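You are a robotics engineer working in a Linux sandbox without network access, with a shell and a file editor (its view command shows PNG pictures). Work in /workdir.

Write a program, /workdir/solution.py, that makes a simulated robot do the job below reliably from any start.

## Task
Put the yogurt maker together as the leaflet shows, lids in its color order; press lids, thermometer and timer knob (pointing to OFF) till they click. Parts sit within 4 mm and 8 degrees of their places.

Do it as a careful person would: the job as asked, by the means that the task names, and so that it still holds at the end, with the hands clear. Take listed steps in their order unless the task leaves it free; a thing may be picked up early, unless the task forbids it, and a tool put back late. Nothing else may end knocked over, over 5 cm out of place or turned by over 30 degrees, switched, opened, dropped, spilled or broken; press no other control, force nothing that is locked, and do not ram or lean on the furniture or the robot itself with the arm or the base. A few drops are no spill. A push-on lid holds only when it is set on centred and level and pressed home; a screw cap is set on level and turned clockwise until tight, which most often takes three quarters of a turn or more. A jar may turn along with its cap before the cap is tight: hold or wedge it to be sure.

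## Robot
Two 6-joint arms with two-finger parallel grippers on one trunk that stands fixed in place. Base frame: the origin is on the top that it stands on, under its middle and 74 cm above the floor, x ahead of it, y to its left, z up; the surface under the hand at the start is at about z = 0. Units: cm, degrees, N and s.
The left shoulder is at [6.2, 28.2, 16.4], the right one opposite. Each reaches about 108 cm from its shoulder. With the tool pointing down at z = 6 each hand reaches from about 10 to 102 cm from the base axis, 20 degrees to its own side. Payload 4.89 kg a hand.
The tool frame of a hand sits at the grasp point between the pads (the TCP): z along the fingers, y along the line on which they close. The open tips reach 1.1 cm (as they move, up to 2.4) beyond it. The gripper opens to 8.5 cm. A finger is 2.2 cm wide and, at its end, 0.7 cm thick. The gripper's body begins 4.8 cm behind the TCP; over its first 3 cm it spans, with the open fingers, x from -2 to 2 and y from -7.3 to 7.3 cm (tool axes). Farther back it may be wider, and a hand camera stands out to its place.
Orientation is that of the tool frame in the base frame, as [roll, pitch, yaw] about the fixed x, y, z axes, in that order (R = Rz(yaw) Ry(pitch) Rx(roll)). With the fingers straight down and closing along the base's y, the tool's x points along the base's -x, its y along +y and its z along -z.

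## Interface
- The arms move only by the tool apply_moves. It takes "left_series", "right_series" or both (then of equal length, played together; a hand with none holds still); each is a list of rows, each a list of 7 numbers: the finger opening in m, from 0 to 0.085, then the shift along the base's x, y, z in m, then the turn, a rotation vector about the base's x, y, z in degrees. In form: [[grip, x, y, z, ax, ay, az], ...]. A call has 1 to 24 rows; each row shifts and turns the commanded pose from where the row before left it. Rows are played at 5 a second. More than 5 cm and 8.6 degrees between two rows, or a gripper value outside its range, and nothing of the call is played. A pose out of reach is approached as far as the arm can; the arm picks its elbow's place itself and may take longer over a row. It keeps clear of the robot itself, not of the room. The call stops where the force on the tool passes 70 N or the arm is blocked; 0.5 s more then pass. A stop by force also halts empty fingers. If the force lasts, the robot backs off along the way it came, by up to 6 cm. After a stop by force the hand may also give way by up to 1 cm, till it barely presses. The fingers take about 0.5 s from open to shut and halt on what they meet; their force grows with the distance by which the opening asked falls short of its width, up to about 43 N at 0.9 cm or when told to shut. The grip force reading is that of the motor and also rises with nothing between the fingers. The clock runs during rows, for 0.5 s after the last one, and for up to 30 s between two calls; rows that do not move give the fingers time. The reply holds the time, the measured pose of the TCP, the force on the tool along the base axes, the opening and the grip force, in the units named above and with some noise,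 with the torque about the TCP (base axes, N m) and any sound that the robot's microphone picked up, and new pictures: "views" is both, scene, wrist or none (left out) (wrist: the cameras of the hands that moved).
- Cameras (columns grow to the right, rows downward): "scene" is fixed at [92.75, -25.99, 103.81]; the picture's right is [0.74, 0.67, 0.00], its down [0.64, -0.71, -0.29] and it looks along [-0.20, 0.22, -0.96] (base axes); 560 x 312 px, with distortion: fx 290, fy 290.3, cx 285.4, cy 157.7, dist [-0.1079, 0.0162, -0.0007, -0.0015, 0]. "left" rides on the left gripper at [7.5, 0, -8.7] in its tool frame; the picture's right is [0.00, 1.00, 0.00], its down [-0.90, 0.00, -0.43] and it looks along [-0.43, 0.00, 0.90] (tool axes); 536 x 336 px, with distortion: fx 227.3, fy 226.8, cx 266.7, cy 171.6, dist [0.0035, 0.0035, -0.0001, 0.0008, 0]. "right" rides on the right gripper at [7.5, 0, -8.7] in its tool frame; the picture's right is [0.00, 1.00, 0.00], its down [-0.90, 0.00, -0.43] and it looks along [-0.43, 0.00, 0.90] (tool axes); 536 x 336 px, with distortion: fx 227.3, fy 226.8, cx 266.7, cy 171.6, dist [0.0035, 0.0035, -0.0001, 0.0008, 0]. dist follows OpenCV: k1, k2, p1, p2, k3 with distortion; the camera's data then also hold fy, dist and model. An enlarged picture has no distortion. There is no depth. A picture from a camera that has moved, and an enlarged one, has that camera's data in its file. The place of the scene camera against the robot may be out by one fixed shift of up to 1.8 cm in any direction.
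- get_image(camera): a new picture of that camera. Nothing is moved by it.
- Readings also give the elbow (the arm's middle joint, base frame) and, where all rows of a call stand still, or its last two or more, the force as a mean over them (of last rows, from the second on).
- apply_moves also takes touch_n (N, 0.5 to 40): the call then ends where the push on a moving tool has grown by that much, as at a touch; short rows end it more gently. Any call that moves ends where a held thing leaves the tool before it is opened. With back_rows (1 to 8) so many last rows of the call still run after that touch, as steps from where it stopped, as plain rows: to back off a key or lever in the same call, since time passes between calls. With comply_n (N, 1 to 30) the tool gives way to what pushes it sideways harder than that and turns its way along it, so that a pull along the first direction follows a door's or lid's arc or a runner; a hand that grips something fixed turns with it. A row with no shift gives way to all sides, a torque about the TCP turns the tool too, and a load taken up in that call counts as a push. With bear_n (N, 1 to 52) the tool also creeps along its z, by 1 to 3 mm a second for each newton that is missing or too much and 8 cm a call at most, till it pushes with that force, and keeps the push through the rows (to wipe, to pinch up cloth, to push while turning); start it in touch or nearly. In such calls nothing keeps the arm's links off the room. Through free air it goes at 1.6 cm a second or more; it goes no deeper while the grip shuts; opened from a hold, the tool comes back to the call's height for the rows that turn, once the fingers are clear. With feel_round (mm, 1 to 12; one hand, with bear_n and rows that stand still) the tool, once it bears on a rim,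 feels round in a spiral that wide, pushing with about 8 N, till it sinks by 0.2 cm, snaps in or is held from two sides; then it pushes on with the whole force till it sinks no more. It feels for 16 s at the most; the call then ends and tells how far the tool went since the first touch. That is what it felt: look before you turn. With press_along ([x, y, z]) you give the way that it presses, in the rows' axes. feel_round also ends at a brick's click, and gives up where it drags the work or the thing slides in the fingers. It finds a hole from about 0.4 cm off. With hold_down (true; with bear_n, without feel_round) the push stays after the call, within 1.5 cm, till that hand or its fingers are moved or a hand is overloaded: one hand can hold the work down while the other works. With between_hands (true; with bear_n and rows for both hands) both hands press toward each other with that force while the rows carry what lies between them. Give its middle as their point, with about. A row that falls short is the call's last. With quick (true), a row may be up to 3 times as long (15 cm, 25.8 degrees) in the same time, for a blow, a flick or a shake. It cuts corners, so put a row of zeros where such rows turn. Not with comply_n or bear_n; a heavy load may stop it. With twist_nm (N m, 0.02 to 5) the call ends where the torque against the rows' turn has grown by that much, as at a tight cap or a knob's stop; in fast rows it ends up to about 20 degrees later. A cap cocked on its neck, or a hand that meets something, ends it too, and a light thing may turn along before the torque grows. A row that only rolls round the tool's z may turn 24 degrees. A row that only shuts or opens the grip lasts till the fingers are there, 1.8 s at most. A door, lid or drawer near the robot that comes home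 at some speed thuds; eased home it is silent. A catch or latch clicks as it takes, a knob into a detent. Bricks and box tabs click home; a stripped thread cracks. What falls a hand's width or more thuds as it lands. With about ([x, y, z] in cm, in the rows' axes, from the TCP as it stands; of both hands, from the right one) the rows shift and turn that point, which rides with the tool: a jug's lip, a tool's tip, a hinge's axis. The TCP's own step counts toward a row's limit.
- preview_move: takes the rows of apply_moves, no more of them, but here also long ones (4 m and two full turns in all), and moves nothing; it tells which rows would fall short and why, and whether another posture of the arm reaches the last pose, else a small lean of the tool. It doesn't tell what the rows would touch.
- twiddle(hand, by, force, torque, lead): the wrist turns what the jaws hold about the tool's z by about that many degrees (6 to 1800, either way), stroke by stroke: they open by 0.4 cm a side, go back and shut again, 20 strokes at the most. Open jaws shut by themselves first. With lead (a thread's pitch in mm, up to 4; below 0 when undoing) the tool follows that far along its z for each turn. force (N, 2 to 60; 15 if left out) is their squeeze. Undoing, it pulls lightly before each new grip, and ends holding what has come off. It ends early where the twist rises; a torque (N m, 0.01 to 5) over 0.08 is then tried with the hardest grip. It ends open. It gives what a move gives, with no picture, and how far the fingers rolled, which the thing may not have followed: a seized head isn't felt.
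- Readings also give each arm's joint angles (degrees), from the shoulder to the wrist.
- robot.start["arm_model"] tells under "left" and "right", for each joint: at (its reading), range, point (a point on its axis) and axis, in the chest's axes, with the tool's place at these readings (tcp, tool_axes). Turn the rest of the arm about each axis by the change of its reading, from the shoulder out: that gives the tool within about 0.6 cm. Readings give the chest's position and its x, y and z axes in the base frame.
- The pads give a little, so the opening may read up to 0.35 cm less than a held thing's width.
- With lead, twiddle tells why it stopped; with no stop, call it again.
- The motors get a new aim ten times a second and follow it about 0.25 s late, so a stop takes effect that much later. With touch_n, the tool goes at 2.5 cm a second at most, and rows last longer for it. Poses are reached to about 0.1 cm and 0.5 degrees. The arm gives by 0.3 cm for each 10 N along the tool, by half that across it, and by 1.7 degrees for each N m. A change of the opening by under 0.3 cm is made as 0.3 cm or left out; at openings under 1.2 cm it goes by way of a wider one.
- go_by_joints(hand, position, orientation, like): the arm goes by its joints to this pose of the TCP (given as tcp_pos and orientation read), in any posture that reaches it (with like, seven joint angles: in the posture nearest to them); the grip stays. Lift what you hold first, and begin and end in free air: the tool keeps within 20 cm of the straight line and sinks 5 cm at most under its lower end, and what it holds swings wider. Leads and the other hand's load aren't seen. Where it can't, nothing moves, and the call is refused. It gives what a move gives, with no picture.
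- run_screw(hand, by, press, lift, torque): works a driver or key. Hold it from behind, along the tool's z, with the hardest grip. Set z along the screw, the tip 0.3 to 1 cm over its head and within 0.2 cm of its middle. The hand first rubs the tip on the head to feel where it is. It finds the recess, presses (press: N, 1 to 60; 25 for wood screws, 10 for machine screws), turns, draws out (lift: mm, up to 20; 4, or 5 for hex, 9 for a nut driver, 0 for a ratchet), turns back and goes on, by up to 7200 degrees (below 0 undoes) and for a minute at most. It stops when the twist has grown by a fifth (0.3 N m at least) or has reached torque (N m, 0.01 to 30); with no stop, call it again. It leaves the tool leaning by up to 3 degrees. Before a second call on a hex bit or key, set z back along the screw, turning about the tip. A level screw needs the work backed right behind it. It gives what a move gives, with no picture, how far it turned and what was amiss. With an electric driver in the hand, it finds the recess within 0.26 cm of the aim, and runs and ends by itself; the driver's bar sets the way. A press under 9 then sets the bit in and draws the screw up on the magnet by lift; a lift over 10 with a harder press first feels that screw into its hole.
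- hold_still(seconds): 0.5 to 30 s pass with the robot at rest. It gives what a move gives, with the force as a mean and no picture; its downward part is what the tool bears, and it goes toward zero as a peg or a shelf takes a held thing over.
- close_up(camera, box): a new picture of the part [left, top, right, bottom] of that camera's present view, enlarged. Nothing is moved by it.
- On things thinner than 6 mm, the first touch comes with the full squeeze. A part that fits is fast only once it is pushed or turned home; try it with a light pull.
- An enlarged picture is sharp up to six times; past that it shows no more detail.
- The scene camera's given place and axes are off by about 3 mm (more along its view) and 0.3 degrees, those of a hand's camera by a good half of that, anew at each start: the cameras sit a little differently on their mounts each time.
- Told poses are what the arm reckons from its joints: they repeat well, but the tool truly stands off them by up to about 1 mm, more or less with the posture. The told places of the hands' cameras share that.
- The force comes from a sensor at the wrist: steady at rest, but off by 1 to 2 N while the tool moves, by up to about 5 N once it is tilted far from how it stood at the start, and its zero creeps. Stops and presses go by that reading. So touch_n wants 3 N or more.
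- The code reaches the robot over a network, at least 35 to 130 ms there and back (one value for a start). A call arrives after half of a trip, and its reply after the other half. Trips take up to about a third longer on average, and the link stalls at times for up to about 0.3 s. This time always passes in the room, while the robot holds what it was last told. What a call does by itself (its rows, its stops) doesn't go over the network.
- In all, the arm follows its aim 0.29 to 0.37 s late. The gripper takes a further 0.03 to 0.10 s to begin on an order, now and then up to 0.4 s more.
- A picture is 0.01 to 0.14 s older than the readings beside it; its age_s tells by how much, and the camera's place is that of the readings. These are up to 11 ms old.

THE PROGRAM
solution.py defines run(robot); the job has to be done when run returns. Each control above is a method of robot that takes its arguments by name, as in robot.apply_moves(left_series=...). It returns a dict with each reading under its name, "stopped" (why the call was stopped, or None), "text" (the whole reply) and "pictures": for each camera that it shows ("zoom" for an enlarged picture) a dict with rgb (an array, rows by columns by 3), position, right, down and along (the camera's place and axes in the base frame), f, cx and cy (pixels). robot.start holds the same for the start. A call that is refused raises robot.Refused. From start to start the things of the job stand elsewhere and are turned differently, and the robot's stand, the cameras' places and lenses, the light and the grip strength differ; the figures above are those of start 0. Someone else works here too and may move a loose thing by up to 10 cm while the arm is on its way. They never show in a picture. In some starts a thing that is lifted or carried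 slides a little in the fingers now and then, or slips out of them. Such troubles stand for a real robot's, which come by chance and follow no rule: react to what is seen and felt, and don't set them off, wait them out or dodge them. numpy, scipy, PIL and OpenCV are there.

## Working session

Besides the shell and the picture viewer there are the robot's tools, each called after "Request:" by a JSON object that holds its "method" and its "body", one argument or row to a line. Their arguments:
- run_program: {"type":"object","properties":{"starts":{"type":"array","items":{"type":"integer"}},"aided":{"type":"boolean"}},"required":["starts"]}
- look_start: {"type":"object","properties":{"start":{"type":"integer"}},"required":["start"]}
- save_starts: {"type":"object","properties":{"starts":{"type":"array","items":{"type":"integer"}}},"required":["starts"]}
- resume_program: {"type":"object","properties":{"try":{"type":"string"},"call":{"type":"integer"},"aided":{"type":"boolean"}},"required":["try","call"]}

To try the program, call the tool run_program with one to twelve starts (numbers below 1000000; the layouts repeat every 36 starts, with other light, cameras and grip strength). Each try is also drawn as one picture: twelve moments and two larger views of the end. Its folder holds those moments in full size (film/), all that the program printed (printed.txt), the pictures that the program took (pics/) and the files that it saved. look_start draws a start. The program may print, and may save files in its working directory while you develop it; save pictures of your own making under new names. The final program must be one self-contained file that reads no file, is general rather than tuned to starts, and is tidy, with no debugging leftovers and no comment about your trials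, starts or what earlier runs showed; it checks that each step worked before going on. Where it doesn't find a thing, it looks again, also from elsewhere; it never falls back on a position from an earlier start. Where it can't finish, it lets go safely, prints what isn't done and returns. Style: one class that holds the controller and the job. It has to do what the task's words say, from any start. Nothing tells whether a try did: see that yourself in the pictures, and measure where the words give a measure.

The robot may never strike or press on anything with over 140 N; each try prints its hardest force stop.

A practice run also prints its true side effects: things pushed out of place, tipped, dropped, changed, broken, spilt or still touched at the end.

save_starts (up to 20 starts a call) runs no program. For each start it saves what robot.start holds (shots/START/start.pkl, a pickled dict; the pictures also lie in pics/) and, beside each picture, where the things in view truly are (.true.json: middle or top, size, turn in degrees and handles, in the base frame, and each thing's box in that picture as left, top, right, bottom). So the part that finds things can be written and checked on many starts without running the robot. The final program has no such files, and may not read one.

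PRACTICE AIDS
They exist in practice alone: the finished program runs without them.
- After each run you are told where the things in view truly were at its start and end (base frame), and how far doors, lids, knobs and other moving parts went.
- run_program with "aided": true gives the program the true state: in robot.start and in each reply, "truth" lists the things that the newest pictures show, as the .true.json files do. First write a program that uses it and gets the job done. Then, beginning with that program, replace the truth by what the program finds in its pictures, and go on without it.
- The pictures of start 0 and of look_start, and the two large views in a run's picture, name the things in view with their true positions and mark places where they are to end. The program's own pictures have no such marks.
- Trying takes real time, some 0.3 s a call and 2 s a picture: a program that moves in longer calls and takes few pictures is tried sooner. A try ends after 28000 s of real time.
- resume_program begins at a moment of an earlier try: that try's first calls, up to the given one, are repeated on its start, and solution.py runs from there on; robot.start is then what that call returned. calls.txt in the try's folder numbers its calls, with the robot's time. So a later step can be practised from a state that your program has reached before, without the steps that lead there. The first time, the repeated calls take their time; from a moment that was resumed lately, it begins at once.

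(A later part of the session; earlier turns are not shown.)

```bash
cd /workdir && cat src/30_shapes.py src/40_sight.py
```

```text
    # ---------------------------------------------------------------- shapes

    @staticmethod
    def ring(radius, z, centre=(0, 0), count=40):
        """Points, tangents and outward directions of a level circle."""
        a = (np.arange(count) + 0.5) * 2 * np.pi / count
        out = np.stack([np.cos(a), np.sin(a), 0 * a], 1)
        return np.array([*centre, z]) + radius * out, np.cross(UP, out), out

    @staticmethod
    def line(start, end, out, spacing):
        start, end = np.array(start, float), np.array(end, float)
        length = np.linalg.norm(end - start)
        count = max(1, int(round(length / spacing)))
        points = start + np.outer((np.arange(count) + 0.5) / count, end - start)
        return points, np.tile((end - start) / length, (count, 1)), np.tile(out, (count, 1))

    def oblong(self, x0, x1, y0, y1, z, spacing, corner=0.2):
        sides = [self.line((x0 + corner, y, z), (x1 - corner, y, z), (0.0, s, 0.0), spacing)
                 for y, s in ((y0, -1), (y1, 1))]
        sides += [self.line((x, y0 + corner, z), (x, y1 - corner, z), (s, 0.0, 0.0), spacing)
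                  for x, s in ((x0, -1), (x1, 1))]
        return tuple(np.concatenate(a) for a in zip(*sides))

    @staticmethod
    def wall_shown(curve, eye):
        return np.einsum("ij,ij->i", curve[2], eye - curve[0]) > 0

    @staticmethod
    def only(curve, keep):
        return tuple(a[keep] for a in curve)

    def skirt(self, curve, eye, depth):
        """The outline of a wall that hangs from a curve: its foot where it faces the eye."""
        return curve[0] - np.outer(self.wall_shown(curve, eye) * depth, UP), curve[1], curve[2]

    def flanks(self, radius, z0, z1, eye, centre=(0, 0), spacing=0.25):
        """The two straight outlines of an upright cylinder."""
        d = eye[:2] - centre
        swing = np.arccos(min(1.0, radius / max(np.linalg.norm(d), 1e-6)))
        sides = []
        for a in np.arctan2(d[1], d[0]) + np.array([-swing, swing]):
            out = np.array([np.cos(a), np.sin(a), 0.0])
            foot = np.array([*centre, 0.0]) + radius * out
            sides.append(self.line(foot + z0 * UP, foot + z1 * UP, out, spacing))
        both = tuple(np.concatenate(a) for a in zip(*sides))
        return self.only(both, np.full(len(both[0]), np.linalg.norm(d) > 0.2 * abs(eye[2] - z1)))

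    def drum(self, radius, z0, z1, eye, centre=(0, 0), count=40, fillet=0.0, face=False):
        """The outline of an upright cylinder with rounded edges; with face, all its nearer end too."""
        near, far, sign = (z1, z0, 1) if eye[2] > (z0 + z1) / 2 else (z0, z1, -1)
        end = self.ring(radius - fillet, near - sign * fillet, centre, count)
        points, tangents, outs = self.skirt(end, eye, near - far - 2 * sign * fillet)
        normals = np.cross(tangents, eye - points) * sign
        points = points + fillet * normals / np.linalg.norm(normals, axis=1, keepdims=True)
        curves = [(points, tangents, outs), self.flanks(radius, z0 + fillet, z1 - fillet, eye, centre)]
        if face:
            edge = self.ring(radius - 0.3 * fillet, near - 0.3 * sign * fillet, centre, count)
            curves.append(self.only(edge, self.wall_shown(edge, eye)))
        return tuple(np.concatenate(a) for a in zip(*curves))

    def outline(self, kind, eye, fine=True):
        """The edges of a part as seen from an eye in its frame: points, tangents, outsides, tints."""
        if kind == "base":
            inner = self.oblong(-11.6, 11.6, -8.1, 8.1, RIM_Z, 0.8, 0.8)
            curves = [(self.skirt(self.oblong(-11.99, 11.99, -8.49, 8.49, RIM_Z, 0.8, 0.4), eye, 0.7), "green"),
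                      (self.skirt((inner[0], inner[1], -inner[2]), eye, 0.55), "green")]
            hidden = -8.5 - max(0.0, eye[1] + 8.5) * (RIM_Z - PANEL_Z) / (eye[2] - RIM_Z) - 0.2
            for (x0, y0, x1, y1), out, tint in PANEL_EDGES:
                edge = self.line((x0, y0, PANEL_Z - 0.02), (x1, y1, PANEL_Z - 0.02), (*out, 0.0), 0.45)
                curves.append((self.only(edge, edge[0][:, 1] < hidden), tint))
        elif kind == "shaft":
            curves = [(self.ring(PIN_R, SHAFT_H, count=24), "any")]
        elif kind == "rack":
            rims = [self.ring(HOLE_R, PLATE_H, hole, 28) for hole in HOLES]
            rims = [(p, t, -o) for p, t, o in rims] + [self.oblong(-10.6, 10.6, -7.1, 7.1, PLATE_H, 0.7)]
            curves = [(self.skirt(c, eye, PLATE_T), "any") for c in rims]
        elif kind == "knob":
            curves = [(self.drum(KNOB_R, 0, KNOB_H, eye, fillet=0.25), "dark"),
                      (self.oblong(0.075, 1.31, -0.156, 0.156, KNOB_H - 0.01, 0.06, 0.08), "light")]
        elif kind == "jar":
            points, tangents, outs = self.ring(MOUTH_R, JAR_H, count=50)
            sideways = np.cross(tangents, eye - points)
            sideways /= np.linalg.norm(sideways, axis=1, keepdims=True)
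            curves = [((points + side * BEAD_R * sideways, tangents, side * sideways), "any") for side in (1, -1)]
            walls = self.drum(JAR_R, 0, 5.2, eye, count=60, fillet=0.38), self.drum(BODY_R, FOOT_0, 5.2, eye, fillet=FOOT_F)
            curves += [(self.only(wall, (wall[0][:, 2] < top) & fine), "any") for wall, top in zip(walls, (4.5, 2.0))]
        elif kind in LABELS:
            face = self.ring(LID_R - 0.074, LID_H + 0.03, count=60)
            curves = [(self.drum(LID_R, 0, LID_H, eye, count=60, fillet=0.05), kind),
                      (self.only(face, self.wall_shown(face, eye)), "light")]
        elif kind == "cover":
            curves = [(self.drum(HANDLE_R, COVER_H - 0.15, HANDLE_H, eye, fillet=0.2), "green"),
                      (self.drum(GROMMET_R, COVER_H, GROMMET_H, eye, (GROMMET_X, 0)), "dark")]
        elif kind == "holder":
            curves = [(self.flanks(HOLDER_R, 0.6, HOLDER_H - 0.3, eye), "dark"),
                      (self.ring(BORE_R, HOLDER_H, count=16), "dark"),
                      (self.ring(HOLDER_R, HOLDER_H, count=20), "any")]
        elif kind == "grommet":
            curves = [(self.drum(GROMMET_R, COVER_H - GROMMET_H, 0, eye), "dark")]
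        elif kind == "dial":
            tick = self.oblong(1.065, 1.38, -0.045, 0.045, 0.0, 0.08, 0.02)
            curves = [(tuple(a @ turn("z", angle).T for a in tick), "dark") for angle in np.arange(-45, 226, 22.5)]
            curves.append((self.ring(0.16, 0.074, count=16), "dark"))
        else:
            stem = self.flanks(STEM_R, -HEAD_H - STEM_L + 0.3, -HEAD_H - 0.1, eye, spacing=0.2)
            if eye[2] > -HEAD_H:
                behind = (-HEAD_H - stem[0][:, 2]) / (eye[2] - stem[0][:, 2]) * np.linalg.norm(eye[:2])
                stem = self.only(stem, behind > HEAD_R + 0.2)
            curves = [(self.drum(HEAD_R, -HEAD_H, 0, eye, fillet=0.1, face=True), "any"), (stem, "any")]
        points, tangents, outs = (np.concatenate([c[k] for c, _ in curves]) for k in range(3))
        return points, tangents, outs, np.concatenate([np.full(len(c[0]), t, object) for c, t in curves])

    def patches(self, kind):
        """Places on a part that show (+1) or lack (-1) a colour, in groups of equal weight."""
        def disc(radius, z, centre=(0, 0)):
            return np.concatenate([self.ring(radius * k, z, centre, n)[0] for k, n in ((0.35, 3), (0.75, 8))])

        def round_(radius, z, centre=(0, 0)):
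            return self.ring(radius, z, centre, 12)[0]

        if kind == "base":
            groups = [(self.oblong(-11.8, 11.8, -8.3, 8.3, RIM_Z, 2.5)[0], "green", 1),
                      (self.oblong(-10.6, 10.6, -7.1, 7.1, RIM_Z, 4)[0], "green", -1),
                      (self.line((3, -11.6, PANEL_Z), (11, -11.6, PANEL_Z), UP, 1.5)[0], "green", 1)]
            return groups + [(self.line((a, -11.65, PANEL_Z), (b, -11.65, PANEL_Z), UP, 0.9)[0], colour, 1)
                             for colour, (a, b) in LABELS.items()]
        if kind == "rack":
            plate = [(x, y, PLATE_H) for x in (-10, -3.6, 3.6, 10) for y in (-6.4, -3.9, 3.9, 6.4)]
            plate += [(x, 0, PLATE_H) for x in (-9.5, -7.2, 0, 7.2, 9.5)]
            holes = np.concatenate([self.ring(1.7, PLATE_H, hole, 4)[0] for hole in HOLES])
            return [(np.array(plate), "hole", -1), (holes, "hole", 1)]
        if kind == "knob":
            return [(disc(KNOB_R, KNOB_H), "dark", 1), (round_(KNOB_R + 1.0, KNOB_H), "dark", -1),
                    (self.line((0.3, 0, KNOB_H), (1.3, 0, KNOB_H), UP, 0.25)[0], "line", 1)]
        if kind == "jar":
            return [(self.ring(MOUTH_R, JAR_H, count=28)[0], "line", 1),
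                    (self.ring(MOUTH_R, JAR_H, count=20)[0], "line", 1), (round_(1.4, JAR_H), "line", -1)]
        if kind in LABELS:
            return [(disc(LID_R, LID_H), kind, 1), (round_(LID_R - 0.35, LID_H), kind, 1),
                    (round_(LID_R + 0.9, LID_H), kind, -1)]
        if kind == "cover":
            return [(disc(HANDLE_R, HANDLE_H), "green", 1), (round_(HANDLE_R + 1.6, HANDLE_H), "green", -1),
                    (self.ring(0.62, GROMMET_H, (GROMMET_X, 0), 8)[0], "dark", 1),
                    (round_(GROMMET_R + 0.8, GROMMET_H, (GROMMET_X, 0)), "dark", -1)]
        if kind == "holder":
            return [(self.ring(0.08, HOLDER_H, count=3)[0], "spot", 1), (round_(0.56, HOLDER_H), "spot", -1)]
        return [(np.concatenate([self.ring(0.9, -HEAD_H / 2, count=6)[0], [-2 * UP]]), "busy", 1)]

    # ---------------------------------------------------------------- seeing

    def make_view(self, hand, picture, tool, gap):
        """A picture with its camera, the tool's pose and a mask of what the fingers leave free."""
        axes = np.stack([picture["right"], picture["down"], picture["along"]], 1)
        view = SimpleNamespace(
            hand=hand, rgb=np.asarray(picture["rgb"], np.float32), tool=tool, gap=gap,
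            told=frame(picture["position"], Rotation.from_matrix(axes).as_matrix()),
            focal=np.array([picture["f"], picture.get("fy", picture["f"])]),
            centre=np.array([picture["cx"], picture["cy"]]), dist=picture.get("dist"))
        view.pose = view.told @ self.mount[hand]
        view.free = np.zeros(view.rgb.shape[:2], np.uint8)
        view.free[2:-2, 2:-2] = 1
        tip, half = tip_reach(gap), gap / 2
        for side in (-1, 1):
            for x, y0, y1, z0, z1 in ((1.2, half - 0.1, half + 0.85, tip - 4, tip + 0.1),
                                      (1.0, half, half + 1.35, tip - 4, tip - 0.8),
                                      (1.8, half - 0.1, half + 3.4, -5.2, tip - 3.9), (1.8, 0, 8, -7, -5)):
                self.hide(view, carry(tool, [(a, side * b, c) for a in (-x, x) for b in (y0, y1) for c in (z0, z1)]))
        return view

    def hide(self, view, points):
        """Marks the picture as not to be trusted within the hull of some points."""
        pixels = np.clip(self.project(view, points), -4000, 4000).astype(np.int32)
        cv2.fillConvexPoly(view.free, cv2.convexHull(pixels), 0)

    @staticmethod
    def project(view, points, pose=None):
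        pose = view.pose if pose is None else pose
        local = (points - pose[:3, 3]) @ pose[:3, :3]
        flat = local[..., :2] / np.maximum(local[..., 2:], 0.5)
        if view.dist is not None:
            k1, k2, p1, p2 = view.dist[:4]
            x, y = np.clip(flat[..., 0], -3, 3), np.clip(flat[..., 1], -3, 3)
            r2 = x * x + y * y
            gain = 1 + k1 * r2 + k2 * r2 * r2
            flat = np.stack([x * gain + 2 * p1 * x * y + p2 * (r2 + 2 * x * x),
                             y * gain + 2 * p2 * x * y + p1 * (r2 + 2 * y * y)], -1)
        return flat * view.focal + view.centre

    @staticmethod
    def sample(image, pixels):
        pixels = np.asarray(pixels, np.float32)
        flat = pixels.reshape(len(pixels), -1, 2)
        values = cv2.remap(image, flat[..., 0], flat[..., 1], cv2.INTER_LINEAR)
        return values.reshape(pixels.shape[:-1] + image.shape[2:])

    def plan_view(self, view, place, xs, ys):
        """The picture laid out on the x-y plane of a pose, and where it can be trusted."""
        points = carry(place, np.stack([*np.meshgrid(xs, ys), np.zeros((len(ys), len(xs)))], -1))
        pixels = self.project(view, points)
        ratio = view.focal[0] * (xs[1] - xs[0]) / abs((view.pose[:3, 3] - place[:3, 3]) @ place[:3, 2])
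        rgb = cv2.GaussianBlur(view.rgb, (0, 0), 0.4 * ratio) if ratio > 1.5 else view.rgb
        return self.sample(rgb, pixels), self.sample(view.free, pixels).astype(np.float32)

    @staticmethod
    def cue(name, rgb, cell):
        """How much each cell of a plan view shows a colour or a kind of mark, from 0 to 1."""
        log = np.log(cv2.GaussianBlur(rgb, (0, 0), 0.6) + 8)
        a, b, level = log[..., 0] - log[..., 1], log[..., 2] - log[..., 1], log.mean(2)
        if name == "green":
            return ramp(-a - b, 0.06, 0.13) * ramp(b - a, -0.3, -0.18)
        if name == "red":
            return ramp(a + b, 0.06, 0.18) * ramp(a, 0.1, 0.2)
        if name == "blue":
            return ramp(b - a, 0.13, 0.24)
        if name == "yellow":
            return ramp(a - b, 0.15, 0.28) * ramp(-0.5 * b - a, -0.02, 0.04)
        if name == "busy":
            return ramp(np.sqrt(np.abs(cv2.cornerMinEigenVal(level, int(1.6 / cell)))), 0.0, 0.055)
        if name in ("cos", "sin"):
            gx, gy = cv2.Sobel(log, -1, 1, 0) / 8, cv2.Sobel(log, -1, 0, 1) / 8
            power = (gx * gx + gy * gy).mean(2) + 0.018 ** 2
            field = (gx * gx - gy * gy if name == "cos" else 2 * gx * gy).mean(2) / power
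            return cv2.GaussianBlur(field, (0, 0), 0.7)
        width, operation, low, high = {"line": (0.8, cv2.MORPH_TOPHAT, 0.04, 0.16),
                                       "spot": (1.0, cv2.MORPH_BLACKHAT, 0.15, 0.5),
                                       "hole": (6.5, cv2.MORPH_BLACKHAT, 0.1, 0.3),
                                       "dark": (4.6, cv2.MORPH_BLACKHAT, 0.25, 0.55)}[name]
        size = 2 * int(round(width / cell / 2)) + 1
        kernel = cv2.getStructuringElement(cv2.MORPH_ELLIPSE if size < 15 else cv2.MORPH_RECT, (size, size))
        return ramp(cv2.morphologyEx(level, operation, kernel), low, high)

    def search(self, views, kind, stances, centre, reach, count=1, spacing=2.0):
        """The best matches of a part about a centre, as (score, pose); stances give height and rotation."""
        cell, rim = (0.25, 20) if kind in ("base", "rack") else (0.125, 9 if kind == "cover" else 6)
        inner, pad = int(reach / cell), int(rim / cell)
        size, steps = 2 * inner + 1, np.arange(-inner - pad, inner + pad + 1) * cell
        plans, layers = {}, {}

        def layer(k, level, name):
            if (k, level) not in plans:
                plans[k, level] = self.plan_view(views[k], frame((*centre[:2], level * 0.2)), steps, steps)
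            if (k, level, name) not in layers:
                rgb, free = plans[k, level]
                values = self.cue(name, rgb, cell)
                if name in ("cos", "sin"):
                    layers[k, level, name] = values * cv2.erode(free, np.ones((5, 5)))
                else:
                    layers[k, level, name] = (2 * values - 1) * free
            return layers[k, level, name]

        def add(total, k, point, name, weight):
            column, row = np.round(point[:2] / cell).astype(int) + pad
            window = layer(k, int(round(point[2] / 0.2)), name)[row:row + size, column:column + size]
            total += np.float32(weight) * window

        groups = self.patches(kind)
        best, which = np.full((size, size), -9, np.float32), np.zeros((size, size), int)
        for index, stance in enumerate(stances):
            total = np.zeros((size, size), np.float32)
            for k, view in enumerate(views):
                for points, name, sign in groups:
                    for point in carry(stance, points):
                        add(total, k, point, name, sign / len(points))
                eye = view.pose[:3, 3] - (*centre[:2], 0)
                points, tangents = self.outline(kind, carry(inverse(stance), eye), fine=False)[:2]
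                pick = np.linspace(0, len(points) - 1, 40 if cell < 0.2 else 70).astype(int)
                for point, tangent in zip(carry(stance, points[pick]), tangents[pick] @ stance[:3, :3].T):
                    flat = tangent[:2] - tangent[2] * (eye - point)[:2] / (eye - point)[2]
                    angle = 2 * np.arctan2(flat[1], flat[0])
                    add(total, k, point, "cos", -np.cos(angle) / len(pick))
                    add(total, k, point, "sin", -np.sin(angle) / len(pick))
            which[total > best] = index
            best = np.maximum(best, total)
        best /= len(views) * (len(groups) + 1)
        found = []
        for _ in range(count):
            row, column = np.unravel_index(np.argmax(best), best.shape)
            shift = (centre[0] + (column - inner) * cell, centre[1] + (row - inner) * cell, 0)
            found.append((float(best[row, column]), frame(shift) @ stances[which[row, column]]))
            cv2.circle(best, (int(column), int(row)), int(spacing / cell), -9, -1)
        return found

    def trace(self, view, kind, pose, reach):
        """Looks for the part's edges in a picture, within a reach (cm) of where a pose puts them."""
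        points, tangents, outs, tints = self.outline(kind, carry(inverse(pose), view.pose[:3, 3]))
        pixels = self.project(view, carry(pose, points))
        along = self.project(view, carry(pose, points + 0.01 * tangents)) - pixels
        outward = self.project(view, carry(pose, points + 0.01 * outs)) - pixels
        along /= np.linalg.norm(along, axis=1, keepdims=True) + 1e-9
        across = along[:, ::-1] * (1, -1)
        across *= np.where(np.sum(across * outward, 1, keepdims=True) < 0, -1, 1)
        scale = view.focal[0] / np.linalg.norm(carry(pose, points.mean(0)) - view.pose[:3, 3])
        span = max(reach * scale, 1.5)
        offsets = np.arange(-int(2 * span + 6), int(2 * span + 6) + 1) * 0.5
        grid = (pixels[:, None, None] + offsets[None, :, None, None] * across[:, None, None]
                + np.array([-1.2, 0, 1.2])[None, None, :, None] * along[:, None, None])
        profiles = self.sample(view.rgb, grid).mean(2)
        free = cv2.erode(self.sample(view.free, grid[:, :, 1]), np.ones((1, 5))) > 0
        if kind in LABELS:
            profiles[tints == kind] *= 130 / (profiles[tints == kind].mean(2, keepdims=True) + 15)
        slope = -2 * gaussian_filter1d(profiles, 1.8, 1, order=1)
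        response = np.where((tints == "any")[:, None], np.sqrt(np.mean(slope ** 2, 2)),
                            np.einsum("nsc,nc->ns", slope, np.array([TINT[t] for t in tints], np.float32)))
        response = np.maximum(response, 0)
        peak = np.zeros_like(free)
        peak[:, 1:-1] = (response[:, 1:-1] > response[:, :-2]) & (response[:, 1:-1] >= response[:, 2:])
        peak &= free & (np.abs(offsets) <= span)
        merit = np.sqrt(response) * peak * np.exp(-0.7 * (offsets / span) ** 2)
        rows, k = np.arange(len(points)), np.clip(np.argmax(merit, 1), 1, len(offsets) - 2)
        before, top, after = (response[rows, k + d] for d in (-1, 0, 1))
        offset = offsets[k] + 0.25 * (after - before) / np.maximum(2 * top - before - after, 1e-6)
        seen = free[:, np.abs(offsets) <= 1].all(1)
        trust = ramp(top, 1.0, 3.5) * (merit[rows, k] > 0) * seen
        offset = np.where(trust > 0, offset, 0)
        return SimpleNamespace(points=points, pixels=pixels, across=across, offset=offset, trust=trust, seen=seen,
                               scale=scale, support=peak * ramp(response, 0.7, 12.0) ** 0.5)

    def vote(self, views, kind, pose, freedom, axes):
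        """The pose, within some freedom of a given one, whose edges find the most support in some pictures."""
        points = self.outline(kind, carry(inverse(pose), views[0].pose[:3, 3]))[0]
        size = np.linalg.norm(points - points.mean(0), axis=1).max()
        loose = np.array(freedom) > 0
        trials = np.random.default_rng(0).uniform(-1, 1, (min(20000, 300 * 3 ** loose.sum()), 6)).astype(np.float32)
        for share in (1.0, 0.3):
            limit, pivot = share * np.array(freedom), carry(pose, points.mean(0))
            probes = [nudged(pose, 0.1 * step, axes, pivot) for step in np.diag(limit)]
            score = -0.01 * share * len(views) * (trials ** 2 @ loose)
            for view in views:
                t = self.trace(view, kind, pose, np.linalg.norm(limit[:3]) + size * np.radians(limit[3:].max()))
                moved = np.array([self.project(view, carry(probe, t.points)) for probe in probes])
                slopes = np.sum((moved - t.pixels) * t.across, 2).astype(np.float32) / 0.1
                blur = max(1.5, 2.4 * np.mean(np.linalg.norm(slopes, axis=0)) / len(trials) ** (1 / loose.sum()))
                support = np.minimum(gaussian_filter1d(t.support, blur, 1) * blur * 2.5, 1)
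                width = support.shape[1]
                columns = np.clip(np.rint(2 * trials @ slopes).astype(int) + width // 2, 0, width - 1)
                score += support[np.arange(len(support)), columns].mean(1)
            pose = nudged(pose, limit * trials[np.argmax(score)], axes, pivot)
        return pose

    def refine(self, views, kind, start, freedom, axes=np.eye(3), mount=False):
        """Fits a part's pose to its edges in some pictures, and on request the camera's mount too.

        freedom limits the shift along and the turn about each of the axes. The result holds the
        pose, the share of the outline that is in view and the share of that which was found.
        """
        spread = np.array([*freedom, *[0.17 * mount] * 6], float)
        loose = spread > 0
        if not mount:
            start = self.vote(views, kind, start, freedom, axes)
        pivot = carry(start, self.outline(kind, carry(inverse(start), views[0].pose[:3, 3]))[0].mean(0))

        def unpack(x):
            full = np.zeros(12)
            full[loose] = x * spread[loose]
            return nudged(start, full[:6], axes, pivot), nudged(np.eye(4), full[6:], np.eye(3), np.zeros(3))

        def misfit(x):
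            pose, camera = unpack(x)
            errors = []
            for view, t in zip(views, traces):
                pixels = self.project(view, carry(pose, t.points), view.told @ camera if mount else None)
                error = (np.sum((pixels - t.pixels) * t.across, 1) - t.offset) / (0.25 * reach * t.scale + 0.15)
                errors.append(t.trust * np.sign(error) * np.sqrt(np.log1p(error * error)))
            return np.concatenate(errors + [0.5 * x])

        x = np.zeros(loose.sum())
        for reach in (0.8, 0.8, 0.5, 0.5, 0.3, 0.15, 0.1, 0) if mount else (0.09, 0.09, 0):
            pose, camera = unpack(x)
            if mount:
                for view in views:
                    view.pose = view.told @ camera
            traces = [self.trace(view, kind, pose, reach or 0.1) for view in views]
            if reach:
                x = least_squares(misfit, x, method="lm", xtol=1e-4, ftol=1e-5, max_nfev=300).x
        seen = np.concatenate([t.seen for t in traces])
        hits = np.concatenate([t.trust * (np.abs(t.offset) < max(1.0, 0.05 * t.scale)) for t in traces])
        return SimpleNamespace(pose=pose, mount=camera, seen=seen.mean(), match=hits.sum() / max(seen.sum(), 1))
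```

```bash
cd /workdir && cat src/45_find.py
```

```text
    def look(self, at=None, span=0.0):
        """A picture of the working hand's camera, if wanted enlarged to a span (cm) about a point."""
        hand, lens, zoom = self.hand, self.lens[self.hand], 1.0
        if at is not None:
            camera = self.tool() @ inverse(lens.tool) @ lens.told
            size = np.array(lens.free.shape[::-1], float)
            zoom = min(size[1] * np.linalg.norm(at - camera[:3, 3]) / (span * lens.focal[1]), 4.0)
        if zoom > 1.15:
            half = size / (2 * zoom)
            middle = np.clip(self.project(lens, np.asarray(at), camera), half, size - half)
            box = np.round([*(middle - half), *(middle + half)]).astype(int).tolist()
            picture = self.robot.close_up(camera=hand, box=box)["pictures"]["zoom"]
        else:
            picture = self.robot.get_image(camera=hand)["pictures"][hand]
        return self.make_view(hand, picture, self.tool(), self.gap())

    def close_look(self, kind, pose):
        down, span = {"thermometer": (1.5, 9), "jar": (2, 10), "knob": (0, 5)}.get(kind, (0, 7.5))
        return self.look(carry(pose, (0, 0, GRASP[kind][3] - down)), 30 if kind in LARGE else span)

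    def look_round(self, point, yaws, span=None):
        """Pictures of a point from some sides, with the hand above it."""
        views = []
        for yaw in yaws:
            self.travel(self.above(frame(point + 14 * UP, downward(yaw))))
            views.append(self.look(point, span) if span else self.look())
        return views

    # ---------------------------------------------------------------- finding

    @staticmethod
    def stances(kind, z=TRAY_Z):
        """The ways in which a part may rest on a surface."""
        if kind == "thermometer":
            rests = ((90, HEAD_R), (68, 2.05), (145, 0.5), (180, 0.0))
            return [frame((0, 0, z + HOLDER_H + HEAD_H - 0.1))] + [
                frame((0, 0, z + height), turn("z", yaw) @ turn("y", lean))
                for lean, height in rests for yaw in np.arange(0, 360, {145: 15, 180: 360}.get(lean, 7.5))]
        span, step = {"base": (360, 3), "rack": (180, 3), "cover": (360, 2.5), "knob": (360, 12)}.get(kind, (1, 1))
        return [frame((0, 0, z), yaw=yaw) for yaw in np.arange(0, span, step)]

    def by_needle(self, view, pose):
        """A thermometer's pose, turned about its stem as the red needle in a picture tells."""
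        rings = np.stack([self.ring(radius, 0.05, count=120)[0] for radius in (0.45, 0.6, 0.75)])
        rgb = self.sample(view.rgb, self.project(view, carry(pose, rings))) + 8
        redness = gaussian_filter1d(np.log(rgb[..., 0] / rgb[..., 1]).mean(0), 1.5, mode="wrap")
        return pose @ frame(yaw=3 * (np.argmax(redness) + 0.5) - NEEDLE_AT)

    def examine(self, views, kind, guess, reach=0.5, rise=0.0):
        """Fits a resting part near a guess, up to a reach (cm) off it and a rise above or below it."""
        if kind == "thermometer" and tilt(guess) > 15:
            axes = turn("z", heading(guess[:3, 1]) - 90)
            return self.refine(views, kind, guess, (reach, reach, rise, 0, 12 * rise, 8), axes)
        if kind == "thermometer":
            fit = self.refine(views, kind, guess, (reach, reach, rise, 0, 0, 0))
            for spin in (13, 8):
                fit = self.refine(views, "dial", self.by_needle(views[0], fit.pose), (reach, reach, rise, 0, 0, spin))
            return fit
        return self.refine(views, kind, guess, (reach, reach, rise, 0, 0, SPIN.get(kind, 0)))

    def measure(self, view, kind, guess, reach=0.5):
        """The pose of a part that rests near a guess."""
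        fit = self.examine([view], kind, guess, reach)
        return self.need(fit.pose if fit.match > MATCH and fit.seen > 0.1 else None, f"the {kind} is not where it was")

    def find_base(self):
        """Finds the base, and on its known shape how each hand's camera sits on its mount."""
        for shift in (0, 8, -8):
            views = []
            for self.hand in ("left", "right"):
                self.travel(frame((52 + shift, (30 - abs(shift)) * SIDE[self.hand], 36), downward(0)))
                views.append(self.look())
            score, self.base.pose = self.search(views, "base", self.stances("base", 0.0), (57, 0), 24)[0]
            if score > 0.3 and all(self.calibrate(far) for far in views):
                return
        raise RuntimeError("the base is not in sight")

    def calibrate(self, far):
        self.use(far.hand)
        near = []
        for yaw in (0, 110, -110):
            self.travel(frame((*self.base.pose[:2, 3], 21), downward(yaw)))
            near.append(self.look())
        start = self.search(near, "base", self.stances("base", 0.0), self.base.pose[:2, 3], 11)[0][1]
        fit = self.refine(near + [far], "base", start, (1, 1, 0, 0, 0, 3), mount=True)
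        self.base.pose, self.mount[far.hand] = fit.pose, fit.mount
        return fit.match > 0.7

    def check_base(self, yaw=0.0):
        """Measures the base anew from above, by its cover once that is on; what is fitted has moved along."""
        mark = next((part for part in self.fitted if part.kind == "cover"), self.base)
        self.travel(self.above(frame(mark.pose[:3, 3] + 18 * UP, downward(yaw))))
        view, kind, place = self.look(), mark.kind, mark.pose[:3, 3]
        guesses = mark.pose, self.search([view], kind, self.stances(kind, place[2]), place, 12)[0][1]
        best = max((self.examine([view], kind, guess) for guess in guesses), key=lambda fit: fit.match)
        self.need(best.match > MATCH, f"the {kind} is not where it was")
        change = best.pose @ inverse(mark.pose)
        for thing in (self.base, *self.fitted):
            thing.pose = change @ thing.pose

    def survey(self):
        """Lists the parts that lie loose on the working hand's side of the base."""
        hand, side = self.hand, SIDE[self.hand]
        centre = self.base.pose[:2, 3] + (4, 30 * side)
        views = []
        for (ahead, out), yaw in (((-2, -4), 0), ((3, 0), 60)):
            self.travel(frame((centre[0] + ahead, centre[1] + out * side, 29), downward(yaw * side)))
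            views.append(self.look())
        placed = [part for part in self.loose if part.hand == hand and apart(part.pose, self.base.pose) < 14]
        self.loose = [part for part in self.loose if part.hand != hand]
        for kind, count in STOCK[hand].items():
            count -= sum(part.kind == kind for part in self.fitted)
            if not count:
                continue
            faint = kind == "thermometer"
            for score, pose in self.search(views, kind, self.stances(kind), centre, 22, *((5, 5.0) if faint else (count,))):
                part = SimpleNamespace(kind=kind, pose=pose, hand=hand)
                if self.sight(part) if faint else score > {"knob": 0.6, "holder": 0.3}.get(kind, 0.5):
                    self.loose.append(part)
                    for view in views * (kind in LABELS or kind == "cover"):
                        self.hide(view, carry(pose, self.hull(kind)))
                    if faint:
                        break
            if sum(part.kind == kind for part in self.loose) < count:
                self.loose += [part for part in placed if part.kind == kind]

    def sight(self, part, yaw=0.0):
        """Measures a loose part from above it, the thermometer from three sides; tells whether it is there."""
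        kind, place = part.kind, part.pose[:3, 3]
        if kind == "thermometer":
            views = self.look_round(place - 2 * UP, (-110, 0, 110), 18)
            stances = self.stances(kind) + [frame(place[2] * UP, part.pose[:3, :3])]
            found = self.search(views, kind, stances, place, 6, 4, 1.0)
        else:
            top = place + GRASP[kind][3] * UP
            self.travel(self.above(frame(top + (14 if kind in LARGE else 9) * UP, downward(yaw))))
            views = [self.look(top, 30 if kind in LARGE else 14)]
            found = self.search(views, kind, self.stances(kind, place[2]), place, 2.5)
        fit = max((self.examine(views, kind, pose) for _, pose in found), key=lambda fit: fit.match)
        raised = self.examine(views, kind, fit.pose if kind == "thermometer" else found[0][1], 0.9, 0.8)
        fit = raised if raised.match > fit.match + 0.15 else fit
        if fit.match > MATCH:
            part.pose = fit.pose
        return fit.match > MATCH

    # ---------------------------------------------------------------- room

    def bulk(self, kind):
        """Points on the upper edges of a part."""
        if kind == "base":
            curves = [self.oblong(-12, 12, -8.5, 8.5, RIM_Z, 0.5), self.oblong(-11.6, 11.6, -8.1, 8.1, RIM_Z, 0.5)]
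        elif kind == "rack":
            curves = [self.oblong(-10.6, 10.6, -7.1, 7.1, PLATE_H, 0.5)]
            curves += [self.ring(0.7, POST_H, (x, 0), 8) for x in (-3.6, 3.6)]
        elif kind == "cover":
            curves = [self.oblong(-11.4, 11.4, -7.9, 7.9, COVER_H, 0.5), self.ring(HANDLE_R, HANDLE_H)]
        elif kind == "thermometer":
            curves = [self.ring(HEAD_R, 0), self.ring(HEAD_R, -HEAD_H), self.line(-UP, -5.2 * UP, UP, 0.4)]
        else:
            curves = [self.ring(*{"knob": (KNOB_R, KNOB_H), "jar": (JAR_R, JAR_H),
                                  "holder": (HOLDER_R, HOLDER_H)}.get(kind, (LID_R, LID_H)))]
        return np.concatenate([curve[0] for curve in curves])

    def hull(self, kind):
        """Points that enclose a part."""
        top = self.bulk(kind)
        return np.concatenate([top, top * (1.03, 1.03, kind == "thermometer")])

    def obstacles(self, but=None):
        things = [self.base] + self.loose + self.fitted
        return np.concatenate([carry(thing.pose, self.bulk(thing.kind)) for thing in things if thing is not but])

    @staticmethod
    def clearance(tool, opening, points):
        """The least distance of the gripper from some points, on its way to a pose along its own axis."""
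        x, y, z = carry(inverse(tool), points).T
        half, tip = opening / 2, tip_reach(opening - 1.3)
        boxes = ((-1.1, 1.1, half + 0.8, tip), (-1.1, 1.1, half + 1.3, tip - 1), (-2, 2, half + 3.2, tip - 4),
                 (-2, 2, 7.3, -4.8), (-4.2, 4.2, 4.2, -7.8), (3, 10.5, 3, -6.5))
        least = 9.0
        for x0, x1, side, front in boxes:
            outside = np.stack([np.maximum(x0 - x, x - x1), np.abs(y) - side, z - front])
            least = min(least, np.min(np.linalg.norm(np.maximum(outside, 0), axis=0) + np.minimum(outside.max(0), 0)))
        return float(least)

    def merit(self, tool, opening, points):
        """How good a tool pose is: room counts most, then an easy wrist."""
        room = min(self.clearance(tool, opening, points), carry(tool, (10.5, 0, -6.5))[2] - 1.5)
        return min(room, 0.3) * 4 + min(room, 1.2) - abs(self.yaw(tool)) / 400 - self.strain(tool)
```

```bash
cd /workdir && cat src/50_job.py; cat build.sh x.sh dev/hook.py
```

```text
    # ---------------------------------------------------------------- taking

    @staticmethod
    def grasp_pose(kind, pose, yaw):
        width, _, tips, _ = GRASP[kind]
        return frame(carry(pose, (0, 0, tips)) + tip_reach(width) * UP, downward(yaw))

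    def plan(self, part, seat):
        """The hand's yaws for taking an upright part and for setting it on its seat."""
        kind, points = part.kind, self.obstacles(part)

        def taking(yaw):
            return self.merit(self.grasp_pose(kind, part.pose, yaw), GRASP[kind][1], points)

        def setting(yaw):
            return self.merit(self.grasp_pose(kind, seat, yaw), GRASP[kind][1] - 0.5, points)

        if kind in ROUND:
            yaws = np.arange(-150.0, 151, 5)
            return max(yaws, key=taking), max(yaws, key=setting)
        own, wanted = heading(part.pose[:3, 0]), heading(seat[:3, 0])
        across = {"rack": (0, 180), "knob": (75, 105, 255, 285), "cover": (180,)}.get(kind, np.arange(0, 360, 10))
        pairs = [(wrap(own + a), wrap(wanted + a + flip)) for a in across for flip in (0, 180 * (kind == "rack"))]
        return max(pairs, key=lambda pair: taking(pair[0]) + setting(pair[1]))

    def take(self, part, tool, width, opening, depth):
        """Closes in on a part along the tool's axis from a depth away and grips it."""
        kind, before = part.kind, part.pose
        self.grip[self.hand] = opening
        self.travel(backed(tool, depth))
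        part.pose = self.measure(self.close_look(kind, before), kind, before)
        tool = frame(part.pose[:3, 3] - before[:3, 3]) @ tool
        self.settle(backed(tool, depth))
        self.need(self.feel(tool) < 0.25, f"the fingers met something at the {kind}")
        self.fingers(width - 1.0)
        self.need(abs(self.gap() - width) < min(0.4, 0.7 * width), f"the {kind} is not between the pads")
        fit = self.examine([self.close_look(kind, part.pose)], kind, part.pose)
        if fit.seen > (0.3 if tilt(part.pose) > 15 else 0.15):
            part.pose = self.need(fit.pose if fit.match > MATCH else None, f"the {kind} is held askew")
        self.load = SimpleNamespace(
            part=part, held=inverse(self.tool()) @ part.pose, width=self.gap(), opening=opening, taken=self.tool(),
            shape="dial" if kind == "thermometer" and tilt(part.pose) < 15 else kind)

    def pick(self, part, seat):
        """Takes an upright part; gives the tool's rotation for setting it down."""
        width, opening, tips, top = GRASP[part.kind]
        yaw, final = self.plan(part, seat)
        self.take(part, self.grasp_pose(part.kind, part.pose, yaw), width, opening, top - tips + 1.0)
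        return downward(final)

    def check_load(self):
        """Measures the held part in the fingers anew, as it may have slid."""
        load, tool = self.load, self.tool()
        kind, pose = load.part.kind, tool @ load.held
        view, spin = self.close_look(kind, pose), SPIN.get(kind, 0) * (load.shape != "thermometer")
        fit = self.refine([view], load.shape, pose, (0.3, 0.15, 0, 0, 0, spin), tool[:3, :3])
        if fit.match < 0.75 or apart(fit.pose, pose) > 0.1:
            for lean, margin in ((0, 0.05), (8, 0.12)):
                slid = self.refine([view], load.shape, pose, (0.6, 0.15, 1.0, 0, lean, spin), tool[:3, :3])
                fit = slid if slid.match > fit.match + margin else fit
        if fit.seen > 0.15:
            self.need(fit.match > MATCH, f"the {kind} has slid in the fingers")
            load.held = inverse(tool) @ fit.pose

    # ---------------------------------------------------------------- setting down

    def aim(self, seat, rotation, any_turn=False):
        """The tool's pose, near a rotation, that puts the held part on a seat."""
        kind, held = self.load.part.kind, self.load.held
        wanted = seat[:3, :3].T @ rotation @ held[:3, :3]
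        spin = heading((wanted[0, 0] + wanted[1, 1], wanted[1, 0] - wanted[0, 1]))
        if not any_turn and kind not in ROUND:
            spin = 180 * round(spin / 180) * (kind == "rack")
        return seat @ frame(yaw=spin) @ inverse(held)

    def let_go(self):
        load, self.load = self.load, None
        load.part.pose = self.tool() @ load.held
        self.fingers(load.opening - 0.5)

    def leave_on(self, seat):
        """Lets the held part go on a seat and draws the hand back."""
        part = self.load.part
        self.let_go()
        part.pose = frame((*seat[:2, 3], part.pose[2, 3]), seat[:3, :3])
        self.go(backed(self.tool(), 6))

    def put_back(self):
        """Lowers the held part where it was taken till it bears, and lets it go."""
        part, taken = self.load.part, self.load.taken
        origin = part.pose
        if apart(self.tool(), taken) > 0.5:
            self.go(self.above(self.tool()), self.above(taken))
        self.sink(taken[2, 3])
        self.let_go()
        part.pose = origin

    def press(self, part):
        """Presses on a part's top with the shut finger tips, ever harder, till it clicks."""
        pad = frame(carry(part.pose, (0, 0, GRASP[part.kind][3])) + tip_reach(0) * UP, downward(self.yaw(self.tool())))
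        self.fingers(0)
        self.go(lifted(pad, 1.2))
        self.settle(lifted(pad, 1.2))
        rest = self.force()
        self.need(self.feel(lifted(pad, -0.8), pace=0.2) > 0.1, f"the {part.kind} is not under the finger tips")
        for _ in range(22):
            if self.snapped or self.force() - rest > 50 or self.play([[0, 0, -0.1, 0, 0, 0]] * 2):
                break
        part.pose = lifted(part.pose, self.tool()[2, 3] - pad[2, 3])
        self.play([[0, 0, 0.4, 0, 0, 0]] * 8)
        self.need(self.snapped, f"the {part.kind} did not click")

    def find_seat(self, host, place):
        """Measures the part that the held one goes onto, past the held one; gives the seat."""
        kind = self.load.part.kind
        view = self.close_look("jar", host.pose) if host.kind == "jar" else self.look()
        self.hide(view, carry(view.tool @ self.load.held, self.hull(kind)))
        host.pose = self.measure(view, host.kind, host.pose)
        if kind not in SOCKET:
            return host.pose @ place
        socket, depth = SOCKET[kind]
        mouth = lifted(host.pose @ place, -depth)
        return lifted(self.measure(self.look(mouth[:3, 3], 7), socket, mouth, 0.3), depth)

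    def sink(self, level):
        """Lowers the tool till it bears, a little past a level at most; tells how far it stands above that."""
        self.feel(lifted(self.tool(), level - 0.6 - self.tool()[2, 3]))
        return self.tool()[2, 3] - level

    def enter(self, host, place, rotation):
        """Carries the held part to its seat and lowers it till it bears; gives the seat."""
        kind, leant = self.load.part.kind, rotation[2, 2] > -0.9
        entry, slack = ENTRY[kind], SLACK.get(kind, 0.5)
        self.go(lifted(self.tool(), 2.5), pace=0.7)
        for _ in range(3):
            seat = host.pose @ place
            lookout = lifted(self.aim(seat, rotation, leant), entry + 4)
            if kind not in LARGE and not leant:
                lookout[:2, 3] -= 3.5 * downward(self.yaw(lookout))[:2, 0]
            self.travel(self.above(lookout))
            self.check_load()
            if kind not in LARGE:
                seat = self.find_seat(host, place)
            brink = lifted(self.aim(seat, rotation, leant), entry + 0.7)
            self.go(self.above(brink))
            if self.feel(brink, 5.0, 0.45) > 0.3:
                continue
            self.check_load()
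            goal = self.aim(seat, rotation, leant)
            self.settle(lifted(goal, entry + 0.7))
            left = self.sink(goal[2, 3])
            if slack < left < entry + 0.4:
                self.play([STILL] * 3, bear_n=8, feel_round=3, press_along=[0, 0, -1])
                left = self.sink(goal[2, 3])
            if left < slack:
                return seat
        raise RuntimeError(f"the {kind} does not go onto its seat")

    def lay_out(self, part, spot):
        """Takes a tipped thermometer by its head or its stem and lays it on a spot."""
        points, move = self.obstacles(part), spot @ inverse(part.pose)
        along, lean = heading(part.pose[:3, 1]) - 90, (tilt(part.pose) - 90) / 2
        holds = [(2.8, 2 * STEM_R), (3.6, 2 * STEM_R)] + [(0.6, 2 * HEAD_R), (0.2, 2 * HEAD_R)] * (lean < 10)
        ways = [(frame(carry(part.pose, (0, 0, -down)) - (tip_reach(width) - 0.6) * turned[:, 2], turned), width)
                for down, width in holds for turned in (leaning(along, lean), leaning(along + 180, -lean))]
        tool, width = max(ways, key=lambda way: way[1] / 10 + sum(
            self.merit(pose, way[1] + 1.2, points) for pose in (way[0], move @ way[0])))
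        self.take(part, tool, width, width + 1.2, 4.5)
        goal = spot @ inverse(self.load.held)
        self.go(lifted(self.tool(), 2.5), pace=0.7)
        self.travel(lifted(goal, 1.5))
        self.sink(goal[2, 3])
        self.let_go()
        part.pose = spot
        self.go(backed(self.tool(), 4))
        self.need(self.sight(part), "the thermometer is not where it was laid")

    def stand_up(self, part, cover, place):
        """Takes a tipped thermometer with a leaning hand and stands it in the grommet."""
        points = self.obstacles(part)
        free = max([np.mean(self.emptied, 0), *self.emptied],
                   key=lambda xy: min(7.0, np.linalg.norm(points[:, :2] - xy, axis=1).min()))
        spot = frame((*free, TRAY_Z + HEAD_R), turn("z", 90) @ turn("y", 90))
        if apart(part.pose, spot) > 3 or abs(wrap(heading(part.pose[:3, 2]) - 90)) > 30 or tilt(part.pose) > 100:
            self.lay_out(part, spot)
        turned = leaning(heading(part.pose[:3, 2]), 45)
        middle = carry(part.pose, (0, 0, -HEAD_H / 2)) + 0.15 * UP
        self.take(part, frame(middle - (tip_reach(2 * HEAD_R) - 1.1) * turned[:, 2], turned), 2 * HEAD_R, 5.0, 4.0)
        seat = lifted(cover.pose @ place, 1.5)
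        rotation = max((leaning(yaw, -45) for yaw in np.arange(-150, 151, 30)),
                       key=lambda r: self.merit(self.aim(seat, r, True), 5.0, points) + r[1, 0])
        self.leave_on(self.enter(cover, place, rotation))
        self.need(self.sight(part), "the thermometer does not stand in the grommet")

    # ---------------------------------------------------------------- the job

    @staticmethod
    def sits(part, seat):
        """Whether a part is on a seat, or as near to it as it gets unpressed."""
        spin = abs(wrap(heading(part.pose[:3, 0]) - heading(seat[:3, 0])))
        spin = 0 if part.kind in ROUND else min(spin, 180 - spin) if part.kind == "rack" else spin
        return (apart(part.pose, seat) < (0.6 if part.kind == "thermometer" else 0.35) and tilt(part.pose) < 5 and spin < 4
                and abs(part.pose[2, 3] - seat[2, 3]) < max(0.5, SLACK.get(part.kind, 0)))

    def put(self, part, host, place):
        """Sets a loose part on its seat. The grommet holds a stem fast, so the thermometer is only turned in it."""
        kind, seat = part.kind, host.pose @ place
        if self.hand == "left" and kind != "thermometer" and part.pose[2, 3] < 1:
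            self.emptied.append(part.pose[:2, 3])
        if tilt(part.pose) > 15:
            self.stand_up(part, host, place)
        rotation = self.pick(part, seat)
        self.snapped = False
        if kind == "thermometer" and apart(part.pose, seat) < 1.0:
            seat = frame(part.pose[:3, 3], seat[:3, :3])
            goal = self.aim(seat, rotation)
            self.go(goal)
            self.settle(goal)
        else:
            seat = self.enter(host, place, rotation)
        self.leave_on(seat)
        part.pose = self.measure(self.close_look(kind, part.pose), kind, part.pose)
        self.need(self.sits(part, host.pose @ place), f"the {kind} is not on its seat")

    def choose(self, kind):
        """The loose part of a kind that lies nearest to the base."""
        if not any(part.kind == kind for part in self.loose):
            self.survey()
        return self.need(min((part for part in self.loose if part.kind == kind), default=None,
                             key=lambda part: apart(part.pose, self.base.pose)), f"no {kind} is in sight")

    def fit(self, kind, host, place):
        """Fits a part of a kind to a place on its host, and presses it home if it is one that clicks."""
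        self.use("right" if kind in STOCK["right"] else "left")
        self.snapped = False
        for attempt in range(7):
            try:
                part = self.choose(kind)
                self.grip[self.hand] = GRASP[kind][1]
                yaws = (0, 0) if tilt(part.pose) > 15 else self.plan(part, host.pose @ place)
                if kind in LARGE or attempt > 1:
                    self.check_base(yaws[1])
                if not self.sight(part, yaws[0]):
                    self.survey()
                    continue
                if not self.sits(part, host.pose @ place):
                    self.put(part, host, place)
                if kind in SNAPS and not self.snapped:
                    self.press(part)
                self.loose = [other for other in self.loose if other is not part]
                self.fitted.append(part)
                return part
            except (RuntimeError, self.robot.Refused) as trouble:
                print("Trying again:", trouble)
                self.withdraw()
        raise RuntimeError("gave up on the " + kind)

    def withdraw(self):
        """Sets down what is held, opens the fingers and rises."""
        try:
            if self.load:
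                self.put_back()
        except RuntimeError:
            if self.load:
                self.sink(tip_reach(0) + TRAY_Z + 1.0)
                self.let_go()
        self.fingers(max(self.grip[self.hand], self.gap() + 1.0))
        self.play(self.steps(self.tool(), backed(self.tool(), 4), 1.5))

    def run(self):
        self.find_base()
        base = self.base
        self.fit("knob", base, frame((*SHAFT, PANEL_Z), yaw=180))
        rack = self.fit("rack", base, frame((0, 0, WELL_Z)))
        jars = [self.fit("jar", rack, frame((*hole, 0))) for hole in HOLES]
        jars.sort(key=lambda jar: jar.pose[:3, 3] @ base.pose[:3, 0])
        for jar, colour in zip(jars, ["red", "red", "yellow", "yellow", "blue", "blue"]):
            self.fit(colour, jar, frame((0, 0, JAR_H - LID_SINK)))
        cover = self.fit("cover", base, frame((0, 0, LEDGE_Z)))
        self.fit("thermometer", cover, frame((GROMMET_X, 0, GROMMET_H + HEAD_H)))
        self.park()


def run(robot):
    YogurtMakerJob(robot).run()
#!/bin/bash
cd /workdir; cat src/*.py > solution.py; [ "$1" = final ] || cat dev/hook.py >> solution.py; python3 -c "import ast;ast.parse(open('solution.py').read())" && wc -l solution.py
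#!/bin/bash
cd /workdir; cat src/*.py dev/hook.py dev/x0.py $1 > solution.py


# ---- development hooks
import pickle, sys
np.set_printoptions(precision=2, suppress=True, linewidth=200)
NAMES = {"base": "maker base", "rack": "jar rack", "jar": "yogurt jar", "cover": "clear cover", "thermometer": "thermometer",
         "red": "red jar lid", "yellow": "yellow jar lid", "blue": "blue jar lid", "knob": "knob", "dial": "thermometer"}
LOG, VIEWS = [], {}
_print, _out = print, open("log.txt", "w")
def print(*a):
    _print(*a, file=_out, flush=True)
    if not str(a[0]).startswith(("  ", "TAKE", "DONE")): _print(*a)
_Job = YogurtMakerJob
class YogurtMakerJob(_Job):
    def make_view(self, hand, picture, tool, gap):
        v = super().make_view(hand, picture, tool, gap); v.picture = picture; v.truth = getattr(self.robot, "truth_now", None); v.index = getattr(self.robot, "shots", 0); v.mount = self.mount[hand]
        return v
    def note(self, what, kind, views, fit):
        v = views[-1]; e = ""
        c = carry(fit.pose, {"base": (0, -2.15, 2.85), "rack": (0, 0, 2.3), "jar": (0, 0, 3.4), "cover": (0, 0, 3.85), "thermometer": (0, 0, -2.5), "dial": (0, 0, -2.5), "knob": (0, 0, .8)}.get(kind, (0, 0, .62)))
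        T = [t for t in (v.truth or []) if NAMES.get(kind, "?") in t["name"]]
        t = min(T, key=lambda t: np.linalg.norm(c - t["centre"])) if T else None
        if t: e = f"err {c - t['centre']} yaw {wrap(heading(fit.pose[:3, 0]) - t['yaw']):.1f} truetilt {t['tilt']}"
        print(f"  #{v.index} c{self.robot.calls} {what} {kind} at {fit.pose[:3, 3]} yaw {heading(fit.pose[:3, 0]):.1f} tilt {tilt(fit.pose):.1f} m{fit.match:.2f} s{fit.seen:.2f} {e}")
        LOG.append(dict(what=what, kind=kind, pose=fit.pose, match=fit.match, true=t, index=v.index,
                        views=[dict(hand=v.hand, picture=v.picture, tool=v.tool, gap=v.gap, free=np.packbits(v.free), pose=v.pose, truth=v.truth) for v in views]))
    def refine(self, views, kind, *a, **k):
        fit = super().refine(views, kind, *a, **k); f = sys._getframe(1); who = f.f_code.co_name
        while who in ("measure", "examine", "<listcomp>", "<genexpr>", "<lambda>"): f = f.f_back; who = f.f_code.co_name
        self.note(who, kind, views, fit)
        if k.get("mount"): print("  mount", fit.mount[:3, 3], Rotation.from_matrix(fit.mount[:3, :3]).as_rotvec(degrees=True))
        return fit
    def search(self, views, kind, *a, **k):
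        found = super().search(views, kind, *a, **k)
        for score, pose in found: self.note("search-" + sys._getframe(1).f_code.co_name, kind, views, SimpleNamespace(pose=pose, match=score, seen=0))
        return found
    def feel(self, *a, **k):
        left = super().feel(*a, **k); who = sys._getframe(1).f_code.co_name
        if who != "sink" and (left > 0.15 or who == "press"): print(f"  c{self.robot.calls} feel in {who} left {left:.2f} F {self.reply[self.hand + '_wrist_force']}")
        return left
    def sink(self, level):
        left = super().sink(level); print(f"  c{self.robot.calls} sink left {left:.2f} F {self.reply[self.hand + '_wrist_force']} T {self.reply[self.hand + '_ft_torque']}"); return left
    def press(self, part):
        z = part.pose[2, 3]; self.robot.peak = 0
        try: super().press(part)
        finally: print(f"  c{self.robot.calls} press peak {self.robot.peak} dz {part.pose[2, 3] - z:.2f} snapped {self.snapped}")
    def sight(self, part, *a):
        ok = super().sight(part, *a)
        if not ok: print(f"NOT SIGHTED {part.kind} c{self.robot.calls}")
        return ok
    def take(self, part, tool, *a):
        print(f"TAKE {part.kind} c{self.robot.calls} t={self.reply['time_s']} yaw {self.yaw(tool):.0f} lean {180 - tilt(tool):.0f} room {self.clearance(tool, a[1], self.obstacles(part)):.2f}")
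        super().take(part, tool, *a); print("  gap", self.gap(), "held", self.load.held[:3, 3])
    def check_load(self):
        old = self.load.held; super().check_load(); new = self.load.held; d = np.linalg.norm(new[:3, 3] - old[:3, 3])
        print(f"SLID {self.load.part.kind} c{self.robot.calls}" if d > 0.15 else "  load", new[:3, 3] - old[:3, 3], Rotation.from_matrix(new[:3, :3] @ old[:3, :3].T).as_rotvec(degrees=True), "gap", self.gap())
    def fit(self, *a):
        part = super().fit(*a); print(f"DONE {part.kind} c{self.robot.calls} t={self.reply['time_s']} in base {carry(inverse(self.base.pose), part.pose[:3, 3])}")
        STATES[self.robot.calls] = pickle.dumps({k: v for k, v in self.__dict__.items() if k not in ("robot", "reply")})
        return part
STATES = {}
class Spy:
    def __init__(self, robot): self.r = robot; self.start = robot.start; self.Refused = robot.Refused; self.shots = self.calls = self.peak = 0; self.truth_now = None; self.final = {}
    def __getattr__(self, name):
        f = getattr(self.r, name)
        def g(**k):
            self.calls += 1
            r = f(**k)
            if r.get("pictures"): self.shots += 1; self.truth_now = r.get("truth")
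            self.peak = max([self.peak] + [r[h + "_wrist_force"][2] for h in SIDE if h + "_wrist_force" in r])
            heard = [l for l in r["text"].split("\n") if any(w in l.lower() for w in ("sound", "heard", "snap", "click", "thud", "crack"))]
            if heard: print("  HEARD" if heard == ["heard: snap"] else f"HEARD c{self.calls}", r.get("time_s"), heard)
            if k.get("feel_round"): print(f"SPIRAL c{self.calls}", [l for l in r["text"].split("\n") if not l.startswith(("left_", "right_", "chest", "time_s", "stops so far"))])
            if r.get("stopped") and "as much as was asked" not in r["stopped"]: print(f"STOP c{self.calls}", r.get("time_s"), r["stopped"])
            return r
        return g
def run(robot):
    try:
        YogurtMakerJob(Spy(robot)).run()
    except Exception:
        import traceback; print("CRASH", traceback.format_exc()[-700:])
    finally:
        pickle.dump(LOG, open("log.pkl", "wb")); pickle.dump(STATES, open("states.pkl", "wb"))
```

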